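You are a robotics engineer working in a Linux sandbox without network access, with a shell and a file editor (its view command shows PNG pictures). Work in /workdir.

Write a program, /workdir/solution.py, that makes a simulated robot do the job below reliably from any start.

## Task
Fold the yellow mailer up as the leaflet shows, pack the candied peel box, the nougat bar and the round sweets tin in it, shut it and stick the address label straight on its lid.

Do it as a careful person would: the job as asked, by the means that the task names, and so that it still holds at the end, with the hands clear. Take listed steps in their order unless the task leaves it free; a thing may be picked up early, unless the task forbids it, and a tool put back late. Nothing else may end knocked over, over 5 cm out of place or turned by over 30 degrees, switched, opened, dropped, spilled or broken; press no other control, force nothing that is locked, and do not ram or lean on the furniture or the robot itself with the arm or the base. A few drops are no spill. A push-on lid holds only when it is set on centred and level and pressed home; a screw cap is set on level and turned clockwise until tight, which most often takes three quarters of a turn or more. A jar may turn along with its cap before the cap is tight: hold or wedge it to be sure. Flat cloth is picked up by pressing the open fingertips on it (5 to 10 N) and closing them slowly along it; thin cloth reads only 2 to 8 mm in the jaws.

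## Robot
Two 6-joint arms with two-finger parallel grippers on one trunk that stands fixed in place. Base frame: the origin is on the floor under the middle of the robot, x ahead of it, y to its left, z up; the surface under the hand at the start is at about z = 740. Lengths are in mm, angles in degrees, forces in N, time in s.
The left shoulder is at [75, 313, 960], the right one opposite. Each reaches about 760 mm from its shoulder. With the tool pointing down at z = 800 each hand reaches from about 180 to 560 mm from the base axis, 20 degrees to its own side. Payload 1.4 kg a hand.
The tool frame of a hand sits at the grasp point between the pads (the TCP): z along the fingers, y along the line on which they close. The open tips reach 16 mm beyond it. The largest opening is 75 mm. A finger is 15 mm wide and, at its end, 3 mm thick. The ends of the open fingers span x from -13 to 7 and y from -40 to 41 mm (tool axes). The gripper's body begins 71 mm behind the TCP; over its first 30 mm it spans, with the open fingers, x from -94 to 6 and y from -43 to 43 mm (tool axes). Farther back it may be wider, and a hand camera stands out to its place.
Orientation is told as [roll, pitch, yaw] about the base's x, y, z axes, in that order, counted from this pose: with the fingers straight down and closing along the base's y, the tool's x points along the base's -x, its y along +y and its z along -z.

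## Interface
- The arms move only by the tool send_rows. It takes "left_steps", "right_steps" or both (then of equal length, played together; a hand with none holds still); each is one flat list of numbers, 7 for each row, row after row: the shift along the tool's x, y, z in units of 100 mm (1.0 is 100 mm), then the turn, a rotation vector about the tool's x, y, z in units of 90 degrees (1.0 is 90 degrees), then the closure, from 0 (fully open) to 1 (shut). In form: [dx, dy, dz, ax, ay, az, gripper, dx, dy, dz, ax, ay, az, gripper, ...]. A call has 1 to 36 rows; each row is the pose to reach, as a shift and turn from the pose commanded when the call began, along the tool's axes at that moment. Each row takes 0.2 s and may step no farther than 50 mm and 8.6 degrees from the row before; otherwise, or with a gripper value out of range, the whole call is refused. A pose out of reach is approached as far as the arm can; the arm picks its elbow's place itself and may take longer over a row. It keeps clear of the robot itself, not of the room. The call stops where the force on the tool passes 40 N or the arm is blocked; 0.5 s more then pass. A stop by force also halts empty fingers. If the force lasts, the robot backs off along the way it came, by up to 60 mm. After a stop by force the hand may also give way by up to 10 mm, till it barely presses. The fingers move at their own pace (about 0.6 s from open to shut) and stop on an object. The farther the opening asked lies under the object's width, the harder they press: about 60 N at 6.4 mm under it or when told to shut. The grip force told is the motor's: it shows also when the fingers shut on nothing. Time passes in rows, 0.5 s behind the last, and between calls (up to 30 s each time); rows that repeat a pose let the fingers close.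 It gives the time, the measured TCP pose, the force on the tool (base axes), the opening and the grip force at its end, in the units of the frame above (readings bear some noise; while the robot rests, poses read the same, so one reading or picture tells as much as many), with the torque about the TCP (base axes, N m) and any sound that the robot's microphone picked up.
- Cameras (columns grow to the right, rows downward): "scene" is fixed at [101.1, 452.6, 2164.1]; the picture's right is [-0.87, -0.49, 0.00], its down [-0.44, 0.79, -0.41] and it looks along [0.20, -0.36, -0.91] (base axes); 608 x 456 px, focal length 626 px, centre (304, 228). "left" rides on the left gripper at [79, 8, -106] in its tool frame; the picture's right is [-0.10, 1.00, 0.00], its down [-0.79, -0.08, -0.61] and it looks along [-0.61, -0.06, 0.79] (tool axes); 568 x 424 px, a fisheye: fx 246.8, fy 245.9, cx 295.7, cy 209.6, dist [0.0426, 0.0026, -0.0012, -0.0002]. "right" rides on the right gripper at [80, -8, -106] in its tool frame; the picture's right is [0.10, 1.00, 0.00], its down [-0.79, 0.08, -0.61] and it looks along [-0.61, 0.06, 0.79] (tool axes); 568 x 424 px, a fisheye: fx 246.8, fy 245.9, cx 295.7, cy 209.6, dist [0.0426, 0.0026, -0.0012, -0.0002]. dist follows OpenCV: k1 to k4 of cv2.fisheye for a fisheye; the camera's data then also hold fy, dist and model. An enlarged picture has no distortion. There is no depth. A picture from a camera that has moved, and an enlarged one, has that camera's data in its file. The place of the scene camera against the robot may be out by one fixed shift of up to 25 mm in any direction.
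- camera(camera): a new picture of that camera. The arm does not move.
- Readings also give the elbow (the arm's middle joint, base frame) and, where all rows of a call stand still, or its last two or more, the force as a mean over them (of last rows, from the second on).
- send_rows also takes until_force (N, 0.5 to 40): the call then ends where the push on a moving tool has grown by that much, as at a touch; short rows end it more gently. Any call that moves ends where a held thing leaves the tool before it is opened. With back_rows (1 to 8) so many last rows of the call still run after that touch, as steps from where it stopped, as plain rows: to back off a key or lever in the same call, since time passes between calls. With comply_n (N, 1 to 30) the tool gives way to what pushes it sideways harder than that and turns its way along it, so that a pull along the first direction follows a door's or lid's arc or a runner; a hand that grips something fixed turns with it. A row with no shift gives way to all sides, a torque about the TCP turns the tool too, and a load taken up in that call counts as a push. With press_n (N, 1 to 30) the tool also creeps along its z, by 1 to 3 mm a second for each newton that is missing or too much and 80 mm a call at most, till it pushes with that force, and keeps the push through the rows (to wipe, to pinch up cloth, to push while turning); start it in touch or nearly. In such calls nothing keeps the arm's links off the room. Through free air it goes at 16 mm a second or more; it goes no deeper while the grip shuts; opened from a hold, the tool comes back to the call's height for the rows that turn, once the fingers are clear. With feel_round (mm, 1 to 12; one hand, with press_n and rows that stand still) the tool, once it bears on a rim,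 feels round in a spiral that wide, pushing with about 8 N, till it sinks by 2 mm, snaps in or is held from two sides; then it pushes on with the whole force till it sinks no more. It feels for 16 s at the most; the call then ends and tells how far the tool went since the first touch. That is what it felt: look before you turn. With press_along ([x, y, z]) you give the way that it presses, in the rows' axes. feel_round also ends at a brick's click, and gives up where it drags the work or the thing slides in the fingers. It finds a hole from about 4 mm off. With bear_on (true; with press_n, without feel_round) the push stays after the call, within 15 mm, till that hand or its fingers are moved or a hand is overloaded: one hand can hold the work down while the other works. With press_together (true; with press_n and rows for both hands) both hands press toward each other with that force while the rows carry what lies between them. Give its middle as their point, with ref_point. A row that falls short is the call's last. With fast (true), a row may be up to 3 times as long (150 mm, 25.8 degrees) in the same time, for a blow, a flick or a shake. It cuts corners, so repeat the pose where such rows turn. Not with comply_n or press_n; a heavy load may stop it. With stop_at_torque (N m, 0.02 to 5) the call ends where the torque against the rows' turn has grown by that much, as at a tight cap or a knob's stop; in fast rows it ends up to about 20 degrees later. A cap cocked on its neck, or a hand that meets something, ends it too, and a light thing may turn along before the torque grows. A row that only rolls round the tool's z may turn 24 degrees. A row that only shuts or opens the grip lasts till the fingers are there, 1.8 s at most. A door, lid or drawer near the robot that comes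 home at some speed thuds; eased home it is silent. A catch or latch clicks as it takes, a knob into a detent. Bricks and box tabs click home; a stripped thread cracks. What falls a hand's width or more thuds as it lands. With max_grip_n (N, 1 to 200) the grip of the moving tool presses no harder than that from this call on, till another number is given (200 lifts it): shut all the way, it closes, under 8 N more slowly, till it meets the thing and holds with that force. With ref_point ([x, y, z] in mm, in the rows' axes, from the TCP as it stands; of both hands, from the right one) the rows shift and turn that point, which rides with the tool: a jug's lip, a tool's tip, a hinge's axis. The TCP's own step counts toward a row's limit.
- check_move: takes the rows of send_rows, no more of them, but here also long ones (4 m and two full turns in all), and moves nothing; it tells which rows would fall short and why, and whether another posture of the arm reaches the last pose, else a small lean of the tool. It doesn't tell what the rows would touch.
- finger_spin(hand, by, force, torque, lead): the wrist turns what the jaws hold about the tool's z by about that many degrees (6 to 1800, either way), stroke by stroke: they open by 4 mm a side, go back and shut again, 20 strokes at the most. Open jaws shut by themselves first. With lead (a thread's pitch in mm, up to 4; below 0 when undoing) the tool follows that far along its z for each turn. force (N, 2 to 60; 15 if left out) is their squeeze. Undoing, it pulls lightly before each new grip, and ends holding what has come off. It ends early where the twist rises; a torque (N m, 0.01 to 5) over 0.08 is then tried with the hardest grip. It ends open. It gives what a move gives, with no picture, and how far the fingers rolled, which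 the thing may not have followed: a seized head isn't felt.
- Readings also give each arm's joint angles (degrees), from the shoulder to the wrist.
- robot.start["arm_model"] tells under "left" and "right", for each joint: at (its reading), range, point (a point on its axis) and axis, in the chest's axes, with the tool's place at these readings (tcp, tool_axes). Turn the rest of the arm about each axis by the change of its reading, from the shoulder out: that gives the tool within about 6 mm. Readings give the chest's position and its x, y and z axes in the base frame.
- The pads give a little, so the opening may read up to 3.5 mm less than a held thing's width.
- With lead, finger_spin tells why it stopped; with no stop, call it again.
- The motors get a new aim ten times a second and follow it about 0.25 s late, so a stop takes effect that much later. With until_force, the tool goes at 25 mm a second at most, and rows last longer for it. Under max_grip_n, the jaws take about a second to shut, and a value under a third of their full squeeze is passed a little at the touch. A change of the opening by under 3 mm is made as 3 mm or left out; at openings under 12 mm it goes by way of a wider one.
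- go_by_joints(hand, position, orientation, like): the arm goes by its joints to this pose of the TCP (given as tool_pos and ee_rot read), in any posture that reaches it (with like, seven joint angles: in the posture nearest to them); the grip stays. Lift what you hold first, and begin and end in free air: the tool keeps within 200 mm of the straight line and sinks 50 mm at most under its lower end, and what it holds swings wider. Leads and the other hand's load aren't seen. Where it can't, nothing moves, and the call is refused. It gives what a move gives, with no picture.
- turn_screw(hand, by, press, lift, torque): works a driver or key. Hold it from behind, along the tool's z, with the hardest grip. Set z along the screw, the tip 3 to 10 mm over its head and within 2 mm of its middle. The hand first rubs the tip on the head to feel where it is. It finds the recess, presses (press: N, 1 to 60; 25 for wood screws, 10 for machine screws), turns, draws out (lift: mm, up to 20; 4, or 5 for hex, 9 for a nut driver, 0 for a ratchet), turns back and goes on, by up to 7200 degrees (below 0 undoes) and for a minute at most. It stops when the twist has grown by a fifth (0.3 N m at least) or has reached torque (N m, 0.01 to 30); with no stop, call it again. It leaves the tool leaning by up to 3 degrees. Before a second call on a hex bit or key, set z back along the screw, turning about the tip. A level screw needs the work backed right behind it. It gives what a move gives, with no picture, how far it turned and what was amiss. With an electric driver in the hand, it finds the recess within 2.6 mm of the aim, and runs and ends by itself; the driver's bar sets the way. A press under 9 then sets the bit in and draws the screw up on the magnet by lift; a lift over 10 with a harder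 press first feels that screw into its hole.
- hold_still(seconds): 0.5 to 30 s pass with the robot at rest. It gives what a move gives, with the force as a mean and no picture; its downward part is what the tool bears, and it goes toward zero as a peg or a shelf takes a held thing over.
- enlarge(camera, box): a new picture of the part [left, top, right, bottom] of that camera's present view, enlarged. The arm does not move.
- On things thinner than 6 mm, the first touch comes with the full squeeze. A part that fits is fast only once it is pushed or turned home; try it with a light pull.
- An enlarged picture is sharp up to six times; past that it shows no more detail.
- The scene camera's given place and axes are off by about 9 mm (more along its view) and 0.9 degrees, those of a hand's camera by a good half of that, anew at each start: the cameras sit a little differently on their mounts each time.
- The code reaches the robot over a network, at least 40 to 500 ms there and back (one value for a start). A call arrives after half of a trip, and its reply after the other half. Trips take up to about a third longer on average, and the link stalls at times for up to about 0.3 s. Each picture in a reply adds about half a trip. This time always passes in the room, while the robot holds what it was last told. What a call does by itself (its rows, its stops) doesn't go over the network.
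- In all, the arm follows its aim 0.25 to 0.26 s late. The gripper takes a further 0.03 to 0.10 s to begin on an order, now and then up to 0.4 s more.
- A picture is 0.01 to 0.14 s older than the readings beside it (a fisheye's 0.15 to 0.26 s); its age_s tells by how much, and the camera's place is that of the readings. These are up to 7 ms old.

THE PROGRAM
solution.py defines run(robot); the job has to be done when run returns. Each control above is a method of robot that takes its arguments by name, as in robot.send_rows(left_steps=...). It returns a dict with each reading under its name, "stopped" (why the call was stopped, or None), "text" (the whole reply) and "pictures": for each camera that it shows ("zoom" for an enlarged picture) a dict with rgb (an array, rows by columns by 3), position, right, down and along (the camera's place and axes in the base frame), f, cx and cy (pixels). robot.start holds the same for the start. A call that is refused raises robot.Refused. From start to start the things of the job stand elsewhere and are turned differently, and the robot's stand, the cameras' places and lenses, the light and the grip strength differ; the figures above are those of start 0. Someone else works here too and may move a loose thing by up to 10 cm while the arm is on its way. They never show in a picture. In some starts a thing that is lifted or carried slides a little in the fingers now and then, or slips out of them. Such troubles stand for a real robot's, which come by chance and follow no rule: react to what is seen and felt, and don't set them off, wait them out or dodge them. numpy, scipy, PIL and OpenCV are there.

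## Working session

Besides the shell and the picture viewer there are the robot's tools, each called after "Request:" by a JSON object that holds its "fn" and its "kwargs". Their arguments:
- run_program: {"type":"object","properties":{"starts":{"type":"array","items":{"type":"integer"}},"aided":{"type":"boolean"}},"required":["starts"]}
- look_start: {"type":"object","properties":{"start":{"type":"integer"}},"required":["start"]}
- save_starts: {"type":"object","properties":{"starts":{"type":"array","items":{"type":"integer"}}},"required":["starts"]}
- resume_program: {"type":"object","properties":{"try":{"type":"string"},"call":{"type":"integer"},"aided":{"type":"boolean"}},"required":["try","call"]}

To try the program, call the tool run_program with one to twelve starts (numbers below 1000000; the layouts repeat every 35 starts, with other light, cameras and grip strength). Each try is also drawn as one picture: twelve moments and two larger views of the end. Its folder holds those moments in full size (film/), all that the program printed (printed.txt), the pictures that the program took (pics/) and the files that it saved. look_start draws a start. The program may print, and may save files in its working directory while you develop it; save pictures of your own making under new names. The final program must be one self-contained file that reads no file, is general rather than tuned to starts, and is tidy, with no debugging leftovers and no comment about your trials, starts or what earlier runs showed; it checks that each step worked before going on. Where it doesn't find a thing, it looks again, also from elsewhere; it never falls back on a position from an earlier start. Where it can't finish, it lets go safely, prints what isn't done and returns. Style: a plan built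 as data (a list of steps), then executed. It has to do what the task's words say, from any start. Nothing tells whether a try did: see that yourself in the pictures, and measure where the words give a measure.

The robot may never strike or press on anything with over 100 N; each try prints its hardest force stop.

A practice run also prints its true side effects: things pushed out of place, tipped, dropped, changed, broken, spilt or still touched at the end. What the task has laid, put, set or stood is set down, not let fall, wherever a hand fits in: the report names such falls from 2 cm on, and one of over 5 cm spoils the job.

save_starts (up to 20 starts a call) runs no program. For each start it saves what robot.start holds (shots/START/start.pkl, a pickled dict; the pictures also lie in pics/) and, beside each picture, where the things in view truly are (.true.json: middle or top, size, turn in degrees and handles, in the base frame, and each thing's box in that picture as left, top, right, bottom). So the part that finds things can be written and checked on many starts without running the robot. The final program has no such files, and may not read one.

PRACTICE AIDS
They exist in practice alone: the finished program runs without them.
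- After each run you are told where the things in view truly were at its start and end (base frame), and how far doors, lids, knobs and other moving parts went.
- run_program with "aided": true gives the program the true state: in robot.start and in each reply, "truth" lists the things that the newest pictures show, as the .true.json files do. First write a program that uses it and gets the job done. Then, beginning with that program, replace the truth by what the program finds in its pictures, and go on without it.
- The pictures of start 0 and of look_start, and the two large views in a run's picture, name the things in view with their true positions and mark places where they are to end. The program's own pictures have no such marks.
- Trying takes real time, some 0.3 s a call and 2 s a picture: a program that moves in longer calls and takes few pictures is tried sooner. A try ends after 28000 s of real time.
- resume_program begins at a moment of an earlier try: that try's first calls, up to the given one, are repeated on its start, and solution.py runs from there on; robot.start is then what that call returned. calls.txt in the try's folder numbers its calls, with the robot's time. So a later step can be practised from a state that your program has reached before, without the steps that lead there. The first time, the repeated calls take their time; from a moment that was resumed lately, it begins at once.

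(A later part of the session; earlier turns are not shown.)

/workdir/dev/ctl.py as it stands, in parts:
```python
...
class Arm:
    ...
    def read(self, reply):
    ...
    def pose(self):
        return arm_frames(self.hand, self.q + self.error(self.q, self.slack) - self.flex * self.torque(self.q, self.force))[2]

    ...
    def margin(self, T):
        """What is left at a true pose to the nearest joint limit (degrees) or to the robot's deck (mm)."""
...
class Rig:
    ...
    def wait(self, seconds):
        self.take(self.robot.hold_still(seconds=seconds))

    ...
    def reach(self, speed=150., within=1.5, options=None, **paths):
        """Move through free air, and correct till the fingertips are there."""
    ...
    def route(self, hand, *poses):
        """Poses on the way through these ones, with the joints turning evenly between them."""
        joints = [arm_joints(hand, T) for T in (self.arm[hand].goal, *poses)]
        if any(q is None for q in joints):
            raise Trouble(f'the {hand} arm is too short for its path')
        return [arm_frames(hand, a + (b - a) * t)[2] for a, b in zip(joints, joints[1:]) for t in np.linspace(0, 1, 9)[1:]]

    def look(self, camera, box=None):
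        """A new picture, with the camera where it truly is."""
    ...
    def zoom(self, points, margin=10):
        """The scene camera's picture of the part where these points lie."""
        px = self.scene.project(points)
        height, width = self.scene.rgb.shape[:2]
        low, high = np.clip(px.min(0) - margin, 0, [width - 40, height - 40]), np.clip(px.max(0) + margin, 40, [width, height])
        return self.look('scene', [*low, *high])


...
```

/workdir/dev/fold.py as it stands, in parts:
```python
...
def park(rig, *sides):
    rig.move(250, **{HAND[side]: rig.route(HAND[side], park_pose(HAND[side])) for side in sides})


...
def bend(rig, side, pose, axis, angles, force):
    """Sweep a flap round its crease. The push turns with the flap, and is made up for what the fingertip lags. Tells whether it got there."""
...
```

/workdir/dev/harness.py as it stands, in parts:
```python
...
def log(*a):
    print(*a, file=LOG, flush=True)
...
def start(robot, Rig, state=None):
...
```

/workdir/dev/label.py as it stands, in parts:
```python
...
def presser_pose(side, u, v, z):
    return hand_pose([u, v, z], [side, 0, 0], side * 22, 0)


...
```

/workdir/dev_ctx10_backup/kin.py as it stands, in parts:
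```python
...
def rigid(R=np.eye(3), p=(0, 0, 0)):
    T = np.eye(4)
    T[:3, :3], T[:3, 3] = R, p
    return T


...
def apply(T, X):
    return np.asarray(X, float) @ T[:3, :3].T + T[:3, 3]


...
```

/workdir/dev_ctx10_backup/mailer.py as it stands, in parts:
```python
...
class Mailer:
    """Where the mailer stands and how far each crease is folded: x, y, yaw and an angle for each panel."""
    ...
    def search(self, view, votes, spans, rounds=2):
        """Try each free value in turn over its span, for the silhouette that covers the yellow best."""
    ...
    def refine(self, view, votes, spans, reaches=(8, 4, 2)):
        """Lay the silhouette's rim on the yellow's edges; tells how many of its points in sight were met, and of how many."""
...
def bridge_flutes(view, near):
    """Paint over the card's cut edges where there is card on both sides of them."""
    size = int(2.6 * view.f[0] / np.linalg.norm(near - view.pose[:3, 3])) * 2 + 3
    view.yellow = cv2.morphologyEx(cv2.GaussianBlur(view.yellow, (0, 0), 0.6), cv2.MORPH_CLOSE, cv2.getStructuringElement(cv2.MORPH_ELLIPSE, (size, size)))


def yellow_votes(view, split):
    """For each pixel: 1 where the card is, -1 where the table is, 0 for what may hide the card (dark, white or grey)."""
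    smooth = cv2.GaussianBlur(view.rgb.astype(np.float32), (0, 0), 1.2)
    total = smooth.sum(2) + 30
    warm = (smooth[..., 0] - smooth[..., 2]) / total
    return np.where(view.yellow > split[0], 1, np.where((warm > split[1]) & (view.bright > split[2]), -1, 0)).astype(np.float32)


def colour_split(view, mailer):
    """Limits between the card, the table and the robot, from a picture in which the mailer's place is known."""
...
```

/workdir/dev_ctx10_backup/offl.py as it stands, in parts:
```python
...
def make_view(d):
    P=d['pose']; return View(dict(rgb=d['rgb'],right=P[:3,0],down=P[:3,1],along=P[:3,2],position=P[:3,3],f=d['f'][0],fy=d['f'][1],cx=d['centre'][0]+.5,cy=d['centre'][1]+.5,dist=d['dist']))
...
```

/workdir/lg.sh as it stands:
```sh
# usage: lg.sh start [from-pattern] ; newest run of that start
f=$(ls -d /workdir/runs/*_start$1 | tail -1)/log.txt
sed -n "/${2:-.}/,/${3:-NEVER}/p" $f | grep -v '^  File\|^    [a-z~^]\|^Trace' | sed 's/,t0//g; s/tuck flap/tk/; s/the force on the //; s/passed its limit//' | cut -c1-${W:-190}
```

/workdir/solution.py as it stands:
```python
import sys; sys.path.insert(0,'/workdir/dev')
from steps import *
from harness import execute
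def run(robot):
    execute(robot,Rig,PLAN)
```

```bash
cd /workdir && tail -22 runs/046*/log.txt | sed 's/ lI=9. lO=9. lT=[89][0-9]//; s/ rI=9. rO=9. rT=[89][0-9]//; s/ [lr][bf]e=\(8[89]\|9[012]\)//g; s/ r:(.*|/ |/' | cut -c1-170; grep -v '^import\|^from' runs/046*/solution.py | tail -22; grep -h "lid=" runs/050*/log.txt | sed 's/ [lr]:(.*|/ |/; s/ [lr][IOT]=[0-9]*//g; s/ [lr][bf]e=[0-9]*//g' | cut -c1-130
```

```text
327 bend 42 F [ 0.8 -2.2 -0.3] l:(4,6,141) e(-1,5,1) L(-30,-9) w0.0 f4 | box=408,23,-87,t0 lT=88 lW=93 lid=36 rW=88 tuck flap=88
328 bend 62 F [ 0.8 -2.2 -0.3] l:(5,-15,119) e(0,3,1) L(-30,-9) w0.0 f4 | F=90 box=408,23,-87,t0 lW=93 lid=58 rW=89 tuck flap=88
329 tipped l:(5,-15,119) e(0,3,1) L(-30,-9) w0.0 f4 | F=90 box=408,23,-87,t0 lW=93 lid=58 rW=89 tuck flap=88
330 off l:(6,20,185) e(1,4,6) L(-31,-10) w0.0 f2 | B=91 F=90 box=408,23,-87,t0 lid=32 rW=88 tuck flap=88
==  call 330 t=836.4 B=91 F=90 box=408,23,-87,t0 lid=32 rW=88 tuck flap=88
334 astride l:(5,-19,134) e(0,-0,-1) L(-30,-0) w74.5 f1 | box=408,23,-87,t0 lT=88 lW=93 lid=32 rW=88 tuck flap=88
335 pinched l:(5,-14,121) e(0,-8,-4) L(-30,-13) w34.7 f3 | F=90 box=408,23,-87,t0 lW=93 lid=45 rW=88 tuck flap=122
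336 lid 47 l:(5,-18,114) e(0,-5,-2) L(-30,-20) w34.7 f2 | F=90 box=408,23,-87,t0 lW=93 lid=51 rW=88 tuck flap=122
337 lid 55 l:(5,-22,105) e(-0,-4,-1) L(-30,-29) w34.7 f2 | F=90 box=408,23,-87,t0 lW=93 lid=59 rW=89 tuck flap=123
338 lid 63 l:(6,-26,94) e(1,-4,-2) L(-30,-37) w34.7 f4 | F=90 box=408,23,-87,t0 lW=93 lid=66 rW=89 tuck flap=123
339 63 l:(6,-26,94) e(1,-4,-2) L(-30,-37) w34.7 f4 | F=90 box=408,23,-87,t0 lW=93 lid=66 rW=89 tuck flap=123
340 opened l:(5,-39,102) e(0,3,1) L(-30,-9) w65.9 f1 | F=90 box=408,23,-87,t0 lW=93 lid=62 rW=89 tuck flap=108
341 lid 75 l:(4,-47,90) e(-1,4,-2) L(-30,-4) w74.9 f3 | F=90 box=408,23,-87,t0 lW=93 lid=74 rW=89 tuck flap=102
342 lid 83 l:(5,-49,82) e(-0,4,-0) L(-30,-4) w74.9 f4 | F=90 box=408,23,-87,t0 lW=93 lid=83 rW=89 tuck flap=96
343 lid 90 l:(4,-50,74) e(-1,3,0) L(-30,-4) w74.9 f5 | F=89 box=408,23,-87,t0 lT=88 lid=89 rW=89 tuck flap=90
344 press 6 l:(5,-50,72) e(0,3,-2) L(-30,-4) w74.9 f8 | F=89 box=408,23,-87,t0 lT=88 lid=92 rW=89 tuck flap=89
345 press 12 l:(6,-49,74) e(1,4,0) L(-30,-4) w74.9 f6 | F=89 box=408,23,-87,t0 lT=88 lid=92 rW=89 tuck flap=89
346 press 20 l:(7,-48,76) e(2,5,2) L(-31,-4) w74.9 f14 | F=89 box=408,23,-87,t0 lT=88 lid=92 rW=89 tuck flap=89
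348 shut l:(4,-58,142) e(-1,-4,-4) L(-29,1) w74.9 f2 | B=91 F=89 box=408,23,-87,t0 lid=90 rW=89 tuck flap=89
==  call 348 t=872.9 B=91 F=89 box=408,23,-87,t0 lid=90 rW=89 tuck flap=89
351 end l:(-455,-159,222) e(0,5,2) L(0,-0) w74.9 f2 | box=408,24,-87,t0
==  call 351 t=880.3 box=408,24,-87,t0
def run(robot):
    rig=start(robot,Rig,('045',315))
    try:
        st=rig.mailer.state; st.update(tuck=89,lW=90); log('clicks',rig.clicks); rig.clicks=4
        hold_wall_top(rig,1); tip_lid(rig,-1); save(rig); shut_lid(rig,-1); snap(rig,'shut',150,(0,20,80)); save(rig)
        go(rig,1,[wall_top_pose(1,77),moved(wall_top_pose(1,110),40)],60); park(rig,1,-1); snap(rig,'end',130,(0,0,70)); save(rig)
    except Exception:
        log(traceback.format_exc())
==  call 393 t=943.5 F=89 box=408,24,-87,t0 lW=93 lid=90 rW=89 tuck flap=90
396 hover | B=91 F=89 box=408,24,-87,t0 lW=93 lid=90
399 touch | B=91 F=89 box=408,24,-87,t0 lW=93 lid=90
402 laid | B=91 F=89 box=409,24,-87,t0 lW=93 lid=86 tuck flap=94
==  call 402 t=951.9 B=91 F=89 box=409,24,-87,t0 lW=93 lid=86 tuck flap=94
410 held | B=91 F=89 box=408,24,-87,t0 lW=93 lid=90 rW=89 tuck flap=90
==  call 410 t=962.5 B=91 F=89 box=408,24,-87,t0 lW=93 lid=90 rW=89 tuck flap=90
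413 open | B=91 F=89 box=408,24,-87,t0 lW=93 lid=92 rW=89 tuck flap=89
416 off | B=91 F=89 box=408,24,-87,t0 lW=93 lid=92 rW=89 tuck flap=89
421 free | B=91 F=89 box=409,24,-87,t0 lW=93 lid=90 rW=89 tuck flap=89
==  call 421 t=981.9 B=91 F=89 box=409,24,-87,t0 lW=93 lid=90 rW=89 tuck flap=89
423 press 4 | B=91 F=89 box=408,24,-87,t0 lW=93 lid=92 rW=89 tuck flap=89
427 press -14 | B=91 F=89 box=408,24,-87,t0 lW=93 lid=92 rW=89 tuck flap=89
430 press -32 | B=91 F=89 box=408,24,-87,t0 lW=93 lid=92 rW=89 tuck flap=89
434 press 34 | B=91 F=89 box=408,24,-87,t0 lW=93 lid=92 rW=89 tuck flap=88
438 pressed | B=91 F=89 box=408,24,-87,t0 lW=93 lid=91 rW=89 tuck flap=88
```

```bash
cd /workdir && cat dev/mailer.py
```

```text
from ctl import *


def rectangle(u0, u1, v0, v1):
    return np.array([(u0, v0), (u1, v0), (u1, v1), (u0, v1)], float)


def panel_table():
    """Each panel's parent, a point on its crease, the crease's axis and its outline, all as the blank lies flat."""
    ear = np.array([(84.9, 56.5), (130.5, 56.5), (134.4, 60.5), (134.4, 108.5), (109.5, 122.8), (84.9, 124.5)])
    wing = np.array([(76.6, 129), (88, 130.5), (99, 135), (110, 142), (125, 156), (140, 173), (140, 201.5), (76.6, 223.5)])
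    tuck = np.array([(-71.8, 229.6), (71.8, 229.6), (71.8, 274), (69, 286), (61, 293.5), (49, 296), (-49, 296), (-61, 293.5), (-69, 286), (-71.8, 274)])
    table = {'base': (None, (0, 54), (-1, 0, 0), rectangle(-88.3, 88.3, -54, 54)),
             'F': ('base', (0, -54), (-1, 0, 0), np.array([(-84.9, -126.3), (-11, -126.3), (0, -115.5), (11, -126.3), (84.9, -126.3), (84.9, -54), (-84.9, -54)])),
             'B': ('base', (0, 54), (1, 0, 0), rectangle(-84.9, 84.9, 54, 127)),
             'lid': ('B', (0, 127), (1, 0, 0), rectangle(-76.6, 76.6, 127, 229.6)),
             'tuck': ('lid', (0, 229.6), (1, 0, 0), tuck)}
    for s, n in ((1, 'r'), (-1, 'l')):
        for name, parent, u, outline in [('fe', 'F', 84.9, ear * [1, -1]), ('be', 'B', 84.9, ear), ('W', 'lid', 76.6, wing),
                                         ('O', 'base', 88.3, rectangle(88.3, 161.3, -54.8, 54.8)),
                                         ('T', n + 'O', 161.3, rectangle(161.3, 168.2, -51, 51)),
                                         ('I', n + 'T', 168.2, np.array([(168.2, -51), (238, -48), (238, 48), (168.2, 51)]))]:
            table[n + name] = (parent, (s * u, 0), (0, -s, 0), outline * [s, 1])
    return table


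PANELS = panel_table()


def panel_frames(angles):
    """For each panel, the motion that takes it from the flat blank to its folded place."""
    frames = {None: np.eye(4)}
    for name, (parent, point, axis, _) in PANELS.items():
        R = cv2.Rodrigues(np.radians(angles.get(name, 0.)) * np.array(axis, float))[0]
        point = np.array([*point, CARD / 2])
        frames[name] = frames[parent] @ rigid(R, point - R @ point)
    return frames


def rim_samples():
    out = {}
    for name, (_, _, _, outline) in PANELS.items():
        if cv2.contourArea(outline.astype(np.float32), True) < 0:
            outline = outline[::-1]
        p, n, _ = edge_samples(outline, 5., 6.5) if name[1:] != 'T' else (np.zeros((0, 2)),) * 3
        keep = ~((np.abs(p[:, 0]) > 237) & (np.abs(np.abs(p[:, 1]) - 28) < 13))
        out[name] = np.c_[p, np.zeros(len(p))][keep], np.c_[-n[:, 1], n[:, 0], np.zeros(len(p))][keep]
    return out


RIMS = rim_samples()


class Mailer:
    """Where the mailer stands and how far each crease is folded: x, y, yaw and an angle for each panel."""

    def __init__(self, pose):
        self.state = {}
        self.pose = pose

    @property
    def pose(self):
        return flat_pose(self.state['x'], self.state['y'], self.state['yaw'])

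    @pose.setter
    def pose(self, T):
        self.state.update(x=T[0, 3], y=T[1, 3], yaw=untwist(T)[5])

    @staticmethod
    def frames(state):
        pose = flat_pose(state['x'], state['y'], state['yaw'])
        return {name: pose @ T for name, T in panel_frames(state).items() if name}

    def faces(self, state, eye):
        """Each panel's frame, on that face of the card which is turned toward the eye."""
        return {name: T @ rigid(p=[0, 0, 0.3 + (CARD - 0.6) * (T[:3, 2] @ (eye - T[:3, 3]) > 0)]) for name, T in self.frames(state).items()}

    def corners(self, state, eye=(0, 0, 2000)):
        return [apply(T, np.c_[PANELS[name][3], np.zeros(len(PANELS[name][3]))]) for name, T in self.faces(state, eye).items()]

    def silhouette(self, view, state, scale=1.):
        corners = self.corners(state, view.pose[:3, 3])
        px = np.round(((view.project(np.vstack(corners)) + 0.5) * scale - 0.5) * 16).astype(np.int32)
        mask = np.zeros((np.array(view.bright.shape) * scale).astype(int), np.uint8)
        for outline in np.split(px, np.cumsum([len(c) for c in corners])[:-1]):
            cv2.fillPoly(mask, [outline], 1, shift=4)
        return mask

    def rim(self, state, eye):
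        frames = self.faces(state, eye)
        return (np.vstack([apply(frames[name], p) for name, (p, _) in RIMS.items()]),
                np.vstack([d @ frames[name][:3, :3].T for name, (_, d) in RIMS.items()]))

    def search(self, view, votes, spans, rounds=2):
        """Try each free value in turn over its span, for the silhouette that covers the yellow best."""
        small = cv2.resize(votes, None, fx=0.5, fy=0.5, interpolation=cv2.INTER_AREA)
        start = dict(self.state)
        for k in range(rounds):
            for name, span in spans.items():
                values = self.state.get(name, 0.) + np.linspace(-span, span, 13) / (1 + 2 * k)
                scores = [np.sum(small[:m.shape[0], :m.shape[1]] * m) - 6 * ((x - start.get(name, 0.)) / span) ** 2 for x in values
                          for m in [self.silhouette(view, {**self.state, name: x}, 0.5)]]
                self.state[name] = values[np.argmax(scores)]

    def refine(self, view, votes, spans, reaches=(8, 4, 2)):
        """Lay the silhouette's rim on the yellow's edges; tells how many of its points in sight were met, and of how many."""
        names, start, eye = list(spans), dict(self.state), view.pose[:3, 3]
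        usual, spread = np.array([start.get(n, 0.) for n in names]), np.array([spans[n] for n in names], float)
        for reach in reaches:
            X, D = self.rim(self.state, eye)
            px = view.project(X)
            along = view.project(X + D) - px
            n = np.c_[along[:, 1], -along[:, 0]] / (np.linalg.norm(along, axis=1, keepdims=True) + 1e-9)
            mask = self.silhouette(view, self.state).astype(np.float32)
            cover = view.sample(mask, px[:, None] + np.array([-7, -3, 3, 7])[None, :, None] * n[:, None])
            side = cover[:, :2].mean(1) - cover[:, 2:].mean(1)
            n *= np.sign(side)[:, None]
            ts = np.arange(-reach - 3, reach + 3.01, 0.5)
            line = px[:, None] + ts[None, :, None] * n[:, None]
            y, known = view.sample(view.yellow, line), view.sample(votes, line) != 0
            drop = y[:, 4:-8] - y[:, 8:-4]
            k = np.argmax(drop, 1).clip(1, drop.shape[1] - 2)
            a, b, c = (drop[np.arange(len(k)), k + i] for i in (-1, 0, 1))
            edge = px + (ts[k + 6] + 0.5 * np.clip((a - c) / (2 * np.minimum(a - 2 * b + c, -1e-6)), -1, 1))[:, None] * n
            sight = (np.abs(side) > 0.9) & known[:, 0] & known[:, -1]
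            ok = sight & (b > 0.12) & (b >= np.maximum(a, c))

            def errors(x):
                at = view.project(self.rim({**start, **dict(zip(names, usual + spread * x))}, eye)[0][ok])
                return np.r_[np.sum((at - edge[ok]) * n[ok], 1), x * 0.7]
            now = (np.array([self.state.get(n, 0.) for n in names]) - usual) / spread
            fit = least_squares(errors, now, loss='cauchy', f_scale=reach / 3, max_nfev=5, diff_step=None)
            self.state.update(zip(names, usual + spread * fit.x))
        return int(np.sum(np.abs(fit.fun[:ok.sum()]) < 1.2)), int(sight.sum())


def bridge_flutes(view, near):
    """Paint over the card's cut edges where there is card on both sides of them."""
    size = int(2.6 * view.f[0] / np.linalg.norm(near - view.pose[:3, 3])) * 2 + 3
    view.yellow = cv2.morphologyEx(cv2.GaussianBlur(view.yellow, (0, 0), 0.6), cv2.MORPH_CLOSE, cv2.getStructuringElement(cv2.MORPH_ELLIPSE, (size, size)))


def yellow_votes(view, split):
    """For each pixel: 1 where the card is, -1 where the table is, 0 for what may hide the card (dark, white or grey)."""
    smooth = cv2.GaussianBlur(view.rgb.astype(np.float32), (0, 0), 1.2)
    total = smooth.sum(2) + 30
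    warm = (smooth[..., 0] - smooth[..., 2]) / total
    return np.where(view.yellow > split[0], 1, np.where((warm > split[1]) & (view.bright > split[2]), -1, 0)).astype(np.float32)


def colour_split(view, mailer):
    """Limits between the card, the table and the robot, from a picture in which the mailer's place is known."""
    mask = mailer.silhouette(view, mailer.state)
    inside = cv2.erode(mask, np.ones((7, 7))) > 0
    around = (cv2.dilate(mask, np.ones((31, 31))) > 0) & (cv2.dilate(mask, np.ones((9, 9))) == 0)
    r, g, b = np.median(view.rgb[around].astype(float), 0)
    return (np.median(view.yellow[inside]) + np.median(view.yellow[around])) / 2, 0.62 * (r - b) / (r + g + b + 30), 0.35 * r


def locate(rig, reach, spans):
    """Look for the mailer within `reach` of where it was; tells which share of its outline was met."""
    box = rig.mailer
    view = rig.zoom(np.vstack(box.corners(box.state)), 6 + 0.45 * reach)
    bridge_flutes(view, box.pose[:3, 3])
    votes = yellow_votes(view, rig.split)
    spans = {'x': reach, 'y': reach, 'yaw': 5 + reach / 4.5, **spans}
    box.search(view, votes, spans)
    met, seen = box.refine(view, votes, spans)
    rig.view = view
    return met / max(seen, 60)
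```

```bash
cd /workdir && cat >> dev/harness.py <<'E'
def keep_view(rig, v, name):
    pickle.dump((dict(rgb=v.rgb, pose=v.pose, f=v.f, centre=v.centre, dist=v.dist), dict(rig.mailer.state), {}, rig.split, rig.robot.truth), open(f'view_{rig.robot.n:04d}_{name}.pkl', 'wb'))
E
cat > solution.py <<'E'
import sys; sys.path.insert(0,'/workdir/dev')
from steps import *
from harness import *
import harness
def run(robot):
    rig=start(robot,Rig,('061_start2',474)); harness.FINE=True
    def ang(name):
        log(rig.robot.n,name,[(t['name'][14:],t['now']) for t in rig.robot.truth if 'now' in t and ('lid' in t['name'] or 'tuck' in t['name'] or 'k wall' in t['name'] or 'nt wall' in t['name'])], np.linalg.norm(rig.reply['left_force']).round())
    def views(name):
        keep_view(rig,rig.zoom(apply(rig.box,[(u,v,z) for u in (-90,90) for v in (-60,60) for z in (0,110)]),10),name+'_scene')
        keep_view(rig,rig.look('right'),name+'_right'); ang(name)
    try:
        T=rig.box@aim([235,-10,130],1,30,-5,90)
        log('margin',rig.arm['right'].margin(T))
        rig.reach(200,30,right=rig.route('right',T)); rig.wait(0.5)
        views('first')
        at=lambda z: presser_pose(-1,0,-36,75.7+z)
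        rig.arm['left'].point=TIP
        fly(rig,-1,at(45),0,30,2,60)
        for force,secs in ((3,0),(3,8),(10,0),(10,0),(10,0),(20,0),(20,8)):
            go(rig,-1,[at(22),Way(at(0),-2*UP),Way(at(0),-force*UP)],30,4)
            if secs: rig.wait(secs)
            ang(f'press {force} {secs}')
            go(rig,-1,[Way(at(0),-2*UP),at(10),at(45)],30,3); ang('free')
        park(rig,-1); views('last')
        rig.wait(30); ang('later')
    except Exception:
        log(traceback.format_exc())
E
cat dev/drysol.py; python3 - <<'E'
import sys; sys.path.insert(0,'/workdir/dev')
from steps import *
import pickle
rig=pickle.load(open('/workdir/runs/061_start2/state_474.pkl','rb'))
a=rig.arm['right']
for u in (200,235,270):
  for lean in (15,30,45):
    for roll in (0,45,90):
        T=rig.box@aim([u,-10,130],1,lean,-5,roll)
        C=inv(rig.box)@T@a.told_mount
        print(u,lean,roll,round(a.margin(T)),C[:3,3].round(),C[:3,2].round(2))
E
```

```text
"""Dev only: dry-plays solution.py. usage: drysol.py run n"""
import sys; sys.path.insert(0,'/workdir/dev'); sys.path.insert(0,'/workdir')
from dry import *
import harness, offl
def start(robot,Rig,state):
    old=offl.load_rig(*state); st=old.mailer.state
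    r=Dry(st['x'],st['y'],st['yaw'],near=float(sys.argv[1]) if len(sys.argv)>1 else 3); r.mailer=old.mailer; r.box=old.box
    for h in HANDS: r.arm[h].goal,r.arm[h].gap=old.arm[h].goal,old.arm[h].gap
    global R; R=r; return r
harness.start=start; harness.log=print
import solution
solution.pics=lambda rig,name,*a,**k: rig.report(name)
solution.run(None); R.report('end')
200 15 0 28 [232. -92. 246.] [-0.2  0.6 -0.8]
200 15 45 30 [177. -70. 261.] [ 0.2  0.5 -0.9]
200 15 90 16 [154. -14. 269.] [ 0.4  0.  -0.9]
200 30 0 33 [261. -95. 232.] [-0.4  0.7 -0.7]
200 30 45 35 [212. -73. 261.] [-0.   0.5 -0.9]
200 30 90 23 [192. -17. 276.] [ 0.1  0.1 -1. ]
200 45 0 36 [285. -97. 211.] [-0.6  0.7 -0.5]
200 45 45 38 [245. -76. 252.] [-0.2  0.5 -0.8]
200 45 90 31 [229. -20. 273.] [-0.1  0.1 -1. ]
235 15 0 27 [267. -92. 246.] [-0.2  0.6 -0.8]
235 15 45 29 [212. -70. 261.] [ 0.2  0.5 -0.9]
235 15 90 22 [189. -14. 269.] [ 0.4  0.  -0.9]
235 30 0 30 [296. -95. 232.] [-0.4  0.7 -0.7]
235 30 45 31 [247. -73. 261.] [-0.   0.5 -0.9]
235 30 90 30 [227. -17. 276.] [ 0.1  0.1 -1. ]
235 45 0 29 [320. -97. 211.] [-0.6  0.7 -0.5]
235 45 45 31 [280. -76. 252.] [-0.2  0.5 -0.8]
235 45 90 33 [264. -20. 273.] [-0.1  0.1 -1. ]
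270 15 0 25 [302. -92. 246.] [-0.2  0.6 -0.8]
270 15 45 27 [247. -70. 261.] [ 0.2  0.5 -0.9]
270 15 90 29 [224. -14. 269.] [ 0.4  0.  -0.9]
270 30 0 26 [331. -95. 232.] [-0.4  0.7 -0.7]
270 30 45 27 [282. -73. 261.] [-0.   0.5 -0.9]
270 30 90 29 [262. -17. 276.] [ 0.1  0.1 -1. ]
270 45 0 23 [355. -97. 211.] [-0.6  0.7 -0.5]
270 45 45 24 [315. -76. 252.] [-0.2  0.5 -0.8]
270 45 90 26 [299. -20. 273.] [-0.1  0.1 -1. ]
```

```bash
cd /workdir && sed -i 's/aim(\[235,-10,130\],1,30,-5,90)/aim([200,10,110],1,50,-5,0)/' solution.py && grep -n "aim(" solution.py
```

```text
13:        T=rig.box@aim([200,10,110],1,50,-5,0)
```

Request:
{"fn": "resume_program", "kwargs": {"try": "061_start2", "call": 474, "aided": true}}

```text
start 2: the program ran to its end; ended at 1066 s after 27 calls; force stops 0; side effects: none; picture: runs/062_start2/film.png
truly, at the start (base frame, mm): yellow mailer middle [426.0, -100.0, 741.0], turned -74.0 degrees; candied peel box middle [516.0, 342.0, 757.0], turned -22.0 degrees; yellow mailer inside top [430.0, -99.0, 743.0], turned -74.0 degrees; nougat bar middle [540.0, 419.0, 757.0], turned -15.0 degrees; round sweets tin middle [492.0, 266.0, 757.0], turned -18.0 degrees; address label middle [364.0, -429.0, 815.0], turned -81.0 degrees; yellow mailer front wall middle [339.0, -125.0, 741.0], turned to 0.0 degrees (shut 90.0, open 0.0); yellow mailer left front ear middle [310.0, -20.0, 741.0], turned to -0.0 degrees (shut 90.0, open 0.0); yellow mailer left outer wall middle [391.0, 20.0, 741.0], turned to -0.0 degrees (shut 90.0, open 0.0); yellow mailer left wall top middle [380.0, 58.0, 741.0], turned to 0.0 degrees (shut 90.0, open 0.0); yellow mailer right front ear middle [371.0, -229.0, 741.0], turned to -0.0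 degrees (shut 90.0, open 0.0); yellow mailer left inner wall middle [370.0, 96.0, 741.0], turned to 0.0 degrees (shut 90.0, open 0.0); yellow mailer back wall middle [513.0, -75.0, 741.0], turned to -0.0 degrees (shut 90.0, open 0.0); yellow mailer left back ear middle [481.0, 29.0, 741.0], turned to 0.0 degrees (shut 90.0, open 0.0); yellow mailer right outer wall middle [461.0, -220.0, 741.0], turned to -0.0 degrees (shut 90.0, open 0.0); yellow mailer right wall top middle [472.0, -258.0, 741.0], turned to 0.0 degrees (shut 90.0, open 0.0)
truly, at the end (base frame, mm): yellow mailer middle [374.0, 6.0, 741.0], turned -92.0 degrees; candied peel box middle [368.0, 38.0, 751.0], turned -1.0 degrees; yellow mailer inside top [378.0, 5.0, 743.0], turned -92.0 degrees; round sweets tin middle [365.0, -31.0, 751.0], turned -15.0 degrees; address label middle [364.0, -429.0, 815.0], turned -81.0 degrees; yellow mailer right wall top middle [372.0, -80.0, 815.0], turned to 89.7 degrees (shut 90.0, open 0.0); yellow mailer right outer wall middle [372.0, -83.0, 778.0], turned to 89.6 degrees (shut 90.0, open 0.0); yellow mailer right back ear middle [401.0, -80.0, 776.0], turned to 89.5 degrees (shut 90.0, open 0.0); yellow mailer right inner wall middle [372.0, -76.0, 779.0], turned to 89.8 degrees (shut 90.0, open 0.0); yellow mailer right lid wing middle [373.0, -70.0, 787.0], turned to 92.6 degrees (shut 90.0, open 0.0); yellow mailer right front ear middle [341.0, -79.0, 777.0], turned to 89.5 degrees (shut 90.0, open 0.0); yellow mailer lid middle [374.0, 6.0, 814.0], turned to 89.9 degrees (shut 90.0, open 0.0); label feeder middle [406.0, -422.0, 777.0], turned -81.0 degrees; yellow mailer back wall middle [428.0, 4.0, 778.0], turned to 91.0 degrees (shut 90.0,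 open 0.0); yellow mailer tuck flap middle [323.0, 7.0, 780.0], turned to 89.8 degrees (shut 90.0, open 0.0); yellow mailer front wall middle [320.0, 7.0, 778.0], turned to 89.3 degrees (shut 90.0, open 0.0)
truly, parts that move: yellow mailer front wall turns from 90 (shut) to 0 (open) degrees: 0 at the start, 0 to 139.4 on the way, 89.3 at the end; yellow mailer left front ear turns from 90 (shut) to 0 (open) degrees: -0 at the start, -6.6 to 165.4 on the way, 89.5 at the end; yellow mailer left outer wall turns from 90 (shut) to 0 (open) degrees: -0 at the start, -0 to 91.3 on the way, 89.6 at the end; yellow mailer left wall top turns from 90 (shut) to 0 (open) degrees: 0 at the start, -0.4 to 92 on the way, 89.4 at the end; yellow mailer right front ear turns from 90 (shut) to 0 (open) degrees: -0 at the start, -6.6 to 163.5 on the way, 89.5 at the end; yellow mailer left inner wall turns from 90 (shut) to 0 (open) degrees: 0 at the start, 0 to 125.9 on the way, 90 at the end; yellow mailer back wall turns from 90 (shut) to 0 (open) degrees: -0 at the start, -0 to 137.8 on the way, 91 at the end; yellow mailer left back ear turns from 90 (shut) to 0 (open) degrees: 0 at the start, -4.5 to 148.1 on the way, 89.5 at the end
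```

```bash
cd /workdir && sh lg.sh 2
```

```text
margin 38.50593374571871
478 first [('right lid wing', 92.6), ('lid', 75.4), ('tk', 101.5), ('back wall', 91.0)] 3.0
482 press 3 0 [('lid', 91.5), ('tk', 89.2), ('front wall', 89.3), ('left lid wing', 90.8), ('right lid wing', 92.6)] 5.0
483 free [('lid', 77.0), ('tk', 100.5), ('front wall', 89.3), ('left lid wing', 90.8), ('right lid wing', 92.6), ('back wall', 91.0)] 2.0
485 press 3 8 [('lid', 91.5), ('tk', 89.6), ('front wall', 89.3), ('left lid wing', 90.8), ('right lid wing', 92.6), ('back wall', 91.0)] 5.0
486 free [('lid', 78.1), ('tk', 99.8), ('front wall', 89.3), ('left lid wing', 90.8), ('right lid wing', 92.6), ('back wall', 91.0)] 2.0
487 press 10 0 [('lid', 91.5), ('tk', 89.9), ('front wall', 89.3), ('left lid wing', 90.8), ('right lid wing', 92.6), ('back wall', 91.1)] 13.0
488 free [('lid', 78.2), ('tk', 99.7), ('front wall', 89.3), ('left lid wing', 90.8), ('right lid wing', 92.6), ('back wall', 91.0)] 3.0
489 press 10 0 [('lid', 91.5), ('tk', 89.9), ('front wall', 89.3), ('left lid wing', 90.8), ('right lid wing', 92.6), ('back wall', 91.1)] 11.0
490 free [('lid', 78.0), ('tk', 99.8), ('front wall', 89.3), ('left lid wing', 90.8), ('right lid wing', 92.6), ('back wall', 91.0)] 2.0
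491 press 10 0 [('lid', 91.5), ('tk', 89.9), ('front wall', 89.3), ('left lid wing', 90.8), ('right lid wing', 92.6), ('back wall', 91.1)] 13.0
492 free [('lid', 78.2), ('tk', 99.7), ('front wall', 89.3), ('left lid wing', 90.8), ('right lid wing', 92.6)] 2.0
493 press 20 0 [('lid', 91.5), ('tk', 90.1), ('front wall', 89.3), ('left lid wing', 90.8), ('right lid wing', 92.6), ('back wall', 91.1)] 24.0
494 free [('lid', 78.1), ('tk', 99.8), ('front wall', 89.3), ('left lid wing', 90.8), ('right lid wing', 92.6), ('back wall', 91.0)] 3.0
496 press 20 8 [('lid', 91.5), ('tk', 89.7), ('front wall', 89.3), ('left lid wing', 90.8), ('right lid wing', 92.6), ('back wall', 91.1)] 24.0
497 free [('lid', 89.9), ('tk', 89.8), ('front wall', 89.3), ('left lid wing', 90.8), ('right lid wing', 92.6)] 2.0
500 last [('right lid wing', 92.6), ('lid', 89.9), ('back wall', 91.0), ('tk', 89.8)] 2.0
501 later [('right lid wing', 92.6), ('lid', 89.9), ('back wall', 91.0), ('tk', 89.8)] 3.0
```

```bash
cd /workdir && python3 - <<'E'
s=open('solution.py').read()
s=s.replace("((3,0),(3,8),(10,0),(10,0),(10,0),(20,0),(20,8))","((3,30),(3,20),(7,10),(11,10),(15,10),(20,3),(20,10),(28,10))")
s=s.replace("views('first')","rig.look('right')").replace("park(rig,-1); views('last')\n        rig.wait(30); ang('later')","pass")
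s=s.replace("('lid' in t['name'] or 'tuck' in t['name'] or 'k wall' in t['name'] or 'nt wall' in t['name'])","t['name'][14:] in ('lid','tuck flap')")
open('solution.py','w').write(s)
E
tail -12 solution.py
```

```text
        rig.look('right')
        at=lambda z: presser_pose(-1,0,-36,75.7+z)
        rig.arm['left'].point=TIP
        fly(rig,-1,at(45),0,30,2,60)
        for force,secs in ((3,30),(3,20),(7,10),(11,10),(15,10),(20,3),(20,10),(28,10)):
            go(rig,-1,[at(22),Way(at(0),-2*UP),Way(at(0),-force*UP)],30,4)
            if secs: rig.wait(secs)
            ang(f'press {force} {secs}')
            go(rig,-1,[Way(at(0),-2*UP),at(10),at(45)],30,3); ang('free')
        pass
    except Exception:
        log(traceback.format_exc())
```

Request:
{"fn": "resume_program", "kwargs": {"try": "061_start2", "call": 474, "aided": true}}

```text
start 2: the program ran to its end; ended at 1131 s after 31 calls; force stops 0; side effects: none; picture: runs/063_start2/film.png
truly, at the start (base frame, mm): yellow mailer middle [426.0, -100.0, 741.0], turned -74.0 degrees; candied peel box middle [516.0, 342.0, 757.0], turned -22.0 degrees; yellow mailer inside top [430.0, -99.0, 743.0], turned -74.0 degrees; nougat bar middle [540.0, 419.0, 757.0], turned -15.0 degrees; round sweets tin middle [492.0, 266.0, 757.0], turned -18.0 degrees; address label middle [364.0, -429.0, 815.0], turned -81.0 degrees; yellow mailer front wall middle [339.0, -125.0, 741.0], turned to 0.0 degrees (shut 90.0, open 0.0); yellow mailer left front ear middle [310.0, -20.0, 741.0], turned to -0.0 degrees (shut 90.0, open 0.0); yellow mailer left outer wall middle [391.0, 20.0, 741.0], turned to -0.0 degrees (shut 90.0, open 0.0); yellow mailer left wall top middle [380.0, 58.0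, 741.0], turned to 0.0 degrees (shut 90.0, open 0.0); yellow mailer right front ear middle [371.0, -229.0, 741.0], turned to -0.0 degrees (shut 90.0, open 0.0); yellow mailer left inner wall middle [370.0, 96.0, 741.0], turned to 0.0 degrees (shut 90.0, open 0.0); yellow mailer back wall middle [513.0, -75.0, 741.0], turned to -0.0 degrees (shut 90.0, open 0.0); yellow mailer left back ear middle [481.0, 29.0, 741.0], turned to 0.0 degrees (shut 90.0, open 0.0); yellow mailer right outer wall middle [461.0, -220.0, 741.0], turned to -0.0 degrees (shut 90.0, open 0.0); yellow mailer right wall top middle [472.0, -258.0, 741.0], turned to 0.0 degrees (shut 90.0, open 0.0)
truly, at the end (base frame, mm): yellow mailer middle [374.0, 6.0, 741.0], turned -92.0 degrees; candied peel box middle [368.0, 38.0, 751.0], turned -1.0 degrees; nougat bar middle [367.0, 4.0, 768.0], turned -92.0 degrees; address label middle [364.0, -429.0, 815.0], turned -81.0 degrees; yellow mailer lid middle [374.0, 6.0, 813.0], turned to 90.8 degrees (shut 90.0, open 0.0); yellow mailer tuck flap middle [323.0, 7.0, 778.0], turned to 88.9 degrees (shut 90.0, open 0.0); yellow mailer front wall middle [320.0, 7.0, 778.0], turned to 89.3 degrees (shut 90.0, open 0.0); yellow mailer left wall top middle [377.0, 91.0, 815.0], turned to 89.3 degrees (shut 90.0, open 0.0); yellow mailer right wall top middle [371.0, -80.0, 815.0], turned to 89.6 degrees (shut 90.0, open 0.0); yellow mailer left lid wing middle [378.0, 82.0, 786.0], turned to 90.8 degrees (shut 90.0, open 0.0); yellow mailer left front ear middle [346.0, 92.0, 777.0], turned to 89.5 degrees (shut 90.0, open 0.0); yellow mailer left inner wall middle [377.0, 87.0, 779.0], turned to 90.1 degrees (shut 90.0, open 0.0); yellow mailer right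 lid wing middle [374.0, -70.0, 786.0], turned to 92.6 degrees (shut 90.0, open 0.0); yellow mailer left outer wall middle [377.0, 94.0, 778.0], turned to 89.6 degrees (shut 90.0, open 0.0); yellow mailer back wall middle [427.0, 4.0, 778.0], turned to 91.0 degrees (shut 90.0, open 0.0); yellow mailer right front ear middle [341.0, -79.0, 777.0], turned to 89.5 degrees (shut 90.0, open 0.0)
truly, parts that move: yellow mailer front wall turns from 90 (shut) to 0 (open) degrees: 0 at the start, 0 to 89.3 on the way, 89.3 at the end; yellow mailer left front ear turns from 90 (shut) to 0 (open) degrees: -0 at the start, -0 to 89.5 on the way, 89.5 at the end; yellow mailer left outer wall turns from 90 (shut) to 0 (open) degrees: -0 at the start, -0 to 89.6 on the way, 89.6 at the end; yellow mailer left wall top turns from 90 (shut) to 0 (open) degrees: 0 at the start, 0 to 89.4 on the way, 89.3 at the end; yellow mailer right front ear turns from 90 (shut) to 0 (open) degrees: -0 at the start, -0 to 89.8 on the way, 89.5 at the end; yellow mailer left inner wall turns from 90 (shut) to 0 (open) degrees: 0 at the start, 0 to 90.1 on the way, 90.1 at the end; yellow mailer back wall turns from 90 (shut) to 0 (open) degrees: -0 at the start, -0 to 91.1 on the way, 91 at the end; yellow mailer left back ear turns from 90 (shut) to 0 (open) degrees: 0 at the start, 0 to 0 on the way, 0 at the end
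```

```bash
cd /workdir && sh lg.sh 2
```

```text
margin 38.50593374571871
483 press 3 30 [('lid', 91.5), ('tk', 89.2)] 4.0
484 free [('lid', 78.2), ('tk', 99.7)] 2.0
486 press 3 20 [('lid', 91.5), ('tk', 89.6)] 5.0
487 free [('lid', 78.2), ('tk', 99.7)] 2.0
489 press 7 10 [('lid', 91.5), ('tk', 89.6)] 11.0
490 free [('lid', 78.2), ('tk', 99.7)] 1.0
492 press 11 10 [('lid', 91.5), ('tk', 89.6)] 14.0
493 free [('lid', 78.2), ('tk', 99.7)] 3.0
495 press 15 10 [('lid', 91.5), ('tk', 89.6)] 20.0
496 free [('lid', 89.8), ('tk', 89.8)] 2.0
498 press 20 3 [('lid', 91.5), ('tk', 89.1)] 24.0
499 free [('lid', 90.4), ('tk', 89.3)] 2.0
501 press 20 10 [('lid', 91.5), ('tk', 88.9)] 23.0
502 free [('lid', 90.6), ('tk', 89.1)] 1.0
504 press 28 10 [('lid', 91.5), ('tk', 88.8)] 32.0
505 free [('lid', 90.8), ('tk', 88.9)] 2.0
```

```bash
cd /workdir
cat dev/offl.py; python3 - <<'E'
import sys; sys.path.insert(0,'/workdir/dev')
import pickle,glob,cv2,numpy as np
ims=[]
for f in sorted(glob.glob('runs/062_start2/view_*.pkl')):
    d=pickle.load(open(f,'rb')); im=d[0]['rgb']; print(f,im.shape); ims.append(cv2.resize(im,(480,360)))
cv2.imwrite('pics/t.png',np.vstack([np.hstack(ims[:2]),np.hstack(ims[2:])])[:,:,::-1])
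E
```

```text
"""Dev only: pictures of a run as Views."""
import json, pickle, glob
from PIL import Image
from mailer import *
def load_view(png):
    d=json.load(open(png[:-4]+'.json')); d['rgb']=np.array(Image.open(png).convert('RGB')); return View(d)
def load_rig(run,n): return pickle.load(open(glob.glob(f'/workdir/runs/{run}*/state_{n}.pkl')[0],'rb'))
def make_view(d):
    P=d['pose']; return View(dict(rgb=d['rgb'],right=P[:3,0],down=P[:3,1],along=P[:3,2],position=P[:3,3],f=d['f'][0],fy=d['f'][1],cx=d['centre'][0]+.5,cy=d['centre'][1]+.5,dist=d['dist']))
def load_views(folder):
    D,T=pickle.load(open(folder+'/views.pkl','rb')); return [(n,make_view(d)) for n,d in D],T
def sheet(ims,cols,size=(400,300),name='/workdir/pics/t.png'):
    ims=[cv2.resize(np.ascontiguousarray(i),size,interpolation=cv2.INTER_AREA) for i in ims]; ims+=[0*ims[0]]*(-len(ims)%cols)
    cv2.imwrite(name,np.vstack([np.hstack(ims[i:i+cols]) for i in range(0,len(ims),cols)])[:,:,::-1])
runs/062_start2/view_0477_first_scene.pkl (456, 608, 3)
runs/062_start2/view_0478_first_right.pkl (424, 568, 3)
runs/062_start2/view_0499_last_scene.pkl (456, 608, 3)
runs/062_start2/view_0500_last_right.pkl (424, 568, 3)
```

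View /workdir/pics/t.png

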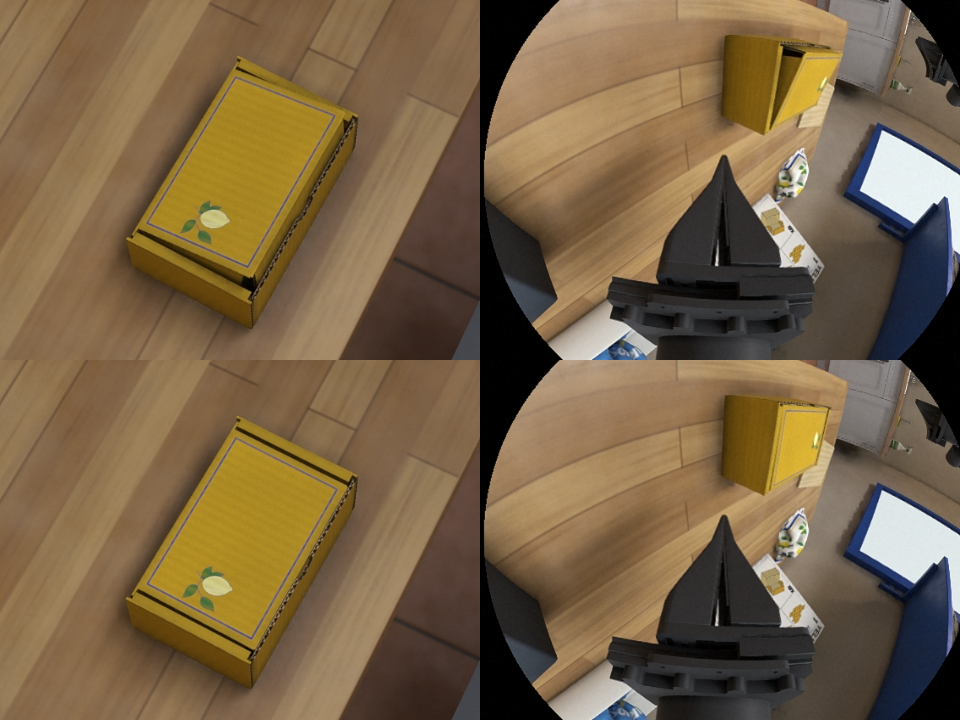

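```bash
cd /workdir && python3 - <<'E'
import sys; sys.path.insert(0,'/workdir/dev')
from offl import *
for f in sorted(glob.glob('runs/062_start2/view_*right.pkl')):
    d,st,_,split,T=pickle.load(open(f,'rb'))
    for err in ([0,0,0],[0,0,4],[0,0,-4],[5,5,0]):
        v=make_view(d); v.pose=rigid(p=err)@v.pose; m=Mailer(np.eye(4)); m.state=dict(st,lid=80)
        bridge_flutes(v,m.pose[:3,3]); sp=colour_split(v,m); votes=yellow_votes(v,sp)
        spans=dict(x=10,y=10,yaw=4,lid=30)
        m.search(v,votes,spans); a=m.state['lid']; r=m.refine(v,votes,spans)
        print(f[-16:],err,round(a),r,{k:round(m.state[k],1) for k in spans},np.round(sp,2),np.round(split,2))
E
python3 - <<'E'
import json,glob
for s in range(0,20,2):
    d=json.load(open(glob.glob(f'/workdir/shots/{s}/pics/*scene.json')[0])); print([round(x) for x in d['position']],end=' ')
E
```

```text
_first_right.pkl [0, 0, 0] 80 (208, 342) {'x': np.float64(392.8), 'y': np.float64(14.4), 'yaw': np.float64(-90.6), 'lid': np.float64(82.9)} [ 0.5  0.1 55. ] [ 0.5  0.1 49. ]
_first_right.pkl [0, 0, 4] 80 (189, 342) {'x': np.float64(393.1), 'y': np.float64(18.1), 'yaw': np.float64(-90.4), 'lid': np.float64(83.2)} [ 0.6  0.1 57.4] [ 0.5  0.1 49. ]
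_first_right.pkl [0, 0, -4] 85 (199, 353) {'x': np.float64(392.1), 'y': np.float64(10.8), 'yaw': np.float64(-91.0), 'lid': np.float64(83.0)} [ 0.5  0.1 53.2] [ 0.5  0.1 49. ]
_first_right.pkl [5, 5, 0] 83 (203, 348) {'x': np.float64(397.8), 'y': np.float64(19.3), 'yaw': np.float64(-90.6), 'lid': np.float64(82.7)} [ 0.5  0.1 58.8] [ 0.5  0.1 49. ]
0_last_right.pkl [0, 0, 0] 90 (220, 357) {'x': np.float64(392.9), 'y': np.float64(14.3), 'yaw': np.float64(-90.8), 'lid': np.float64(83.5)} [ 0.5  0.1 52.5] [ 0.5  0.1 49. ]
0_last_right.pkl [0, 0, 4] 88 (173, 349) {'x': np.float64(393.3), 'y': np.float64(18.0), 'yaw': np.float64(-90.5), 'lid': np.float64(82.8)} [ 0.5  0.1 54.6] [ 0.5  0.1 49. ]
0_last_right.pkl [0, 0, -4] 92 (229, 324) {'x': np.float64(391.8), 'y': np.float64(10.5), 'yaw': np.float64(-90.9), 'lid': np.float64(89.3)} [ 0.5  0.1 51.1] [ 0.5  0.1 49. ]
0_last_right.pkl [5, 5, 0] 97 (174, 301) {'x': np.float64(398.2), 'y': np.float64(19.8), 'yaw': np.float64(-90.8), 'lid': np.float64(164.3)} [ 0.5  0.1 56. ] [ 0.5  0.1 49. ]
[101, 453, 2164] [108, 455, 2152] [180, 117, 1832] [100, -16, 1745] [14, 312, 2138] [183, 160, 1825] [208, 258, 1799] [276, 103, 1872] [180, 62, 1841] [186, -75, 1810] 
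```

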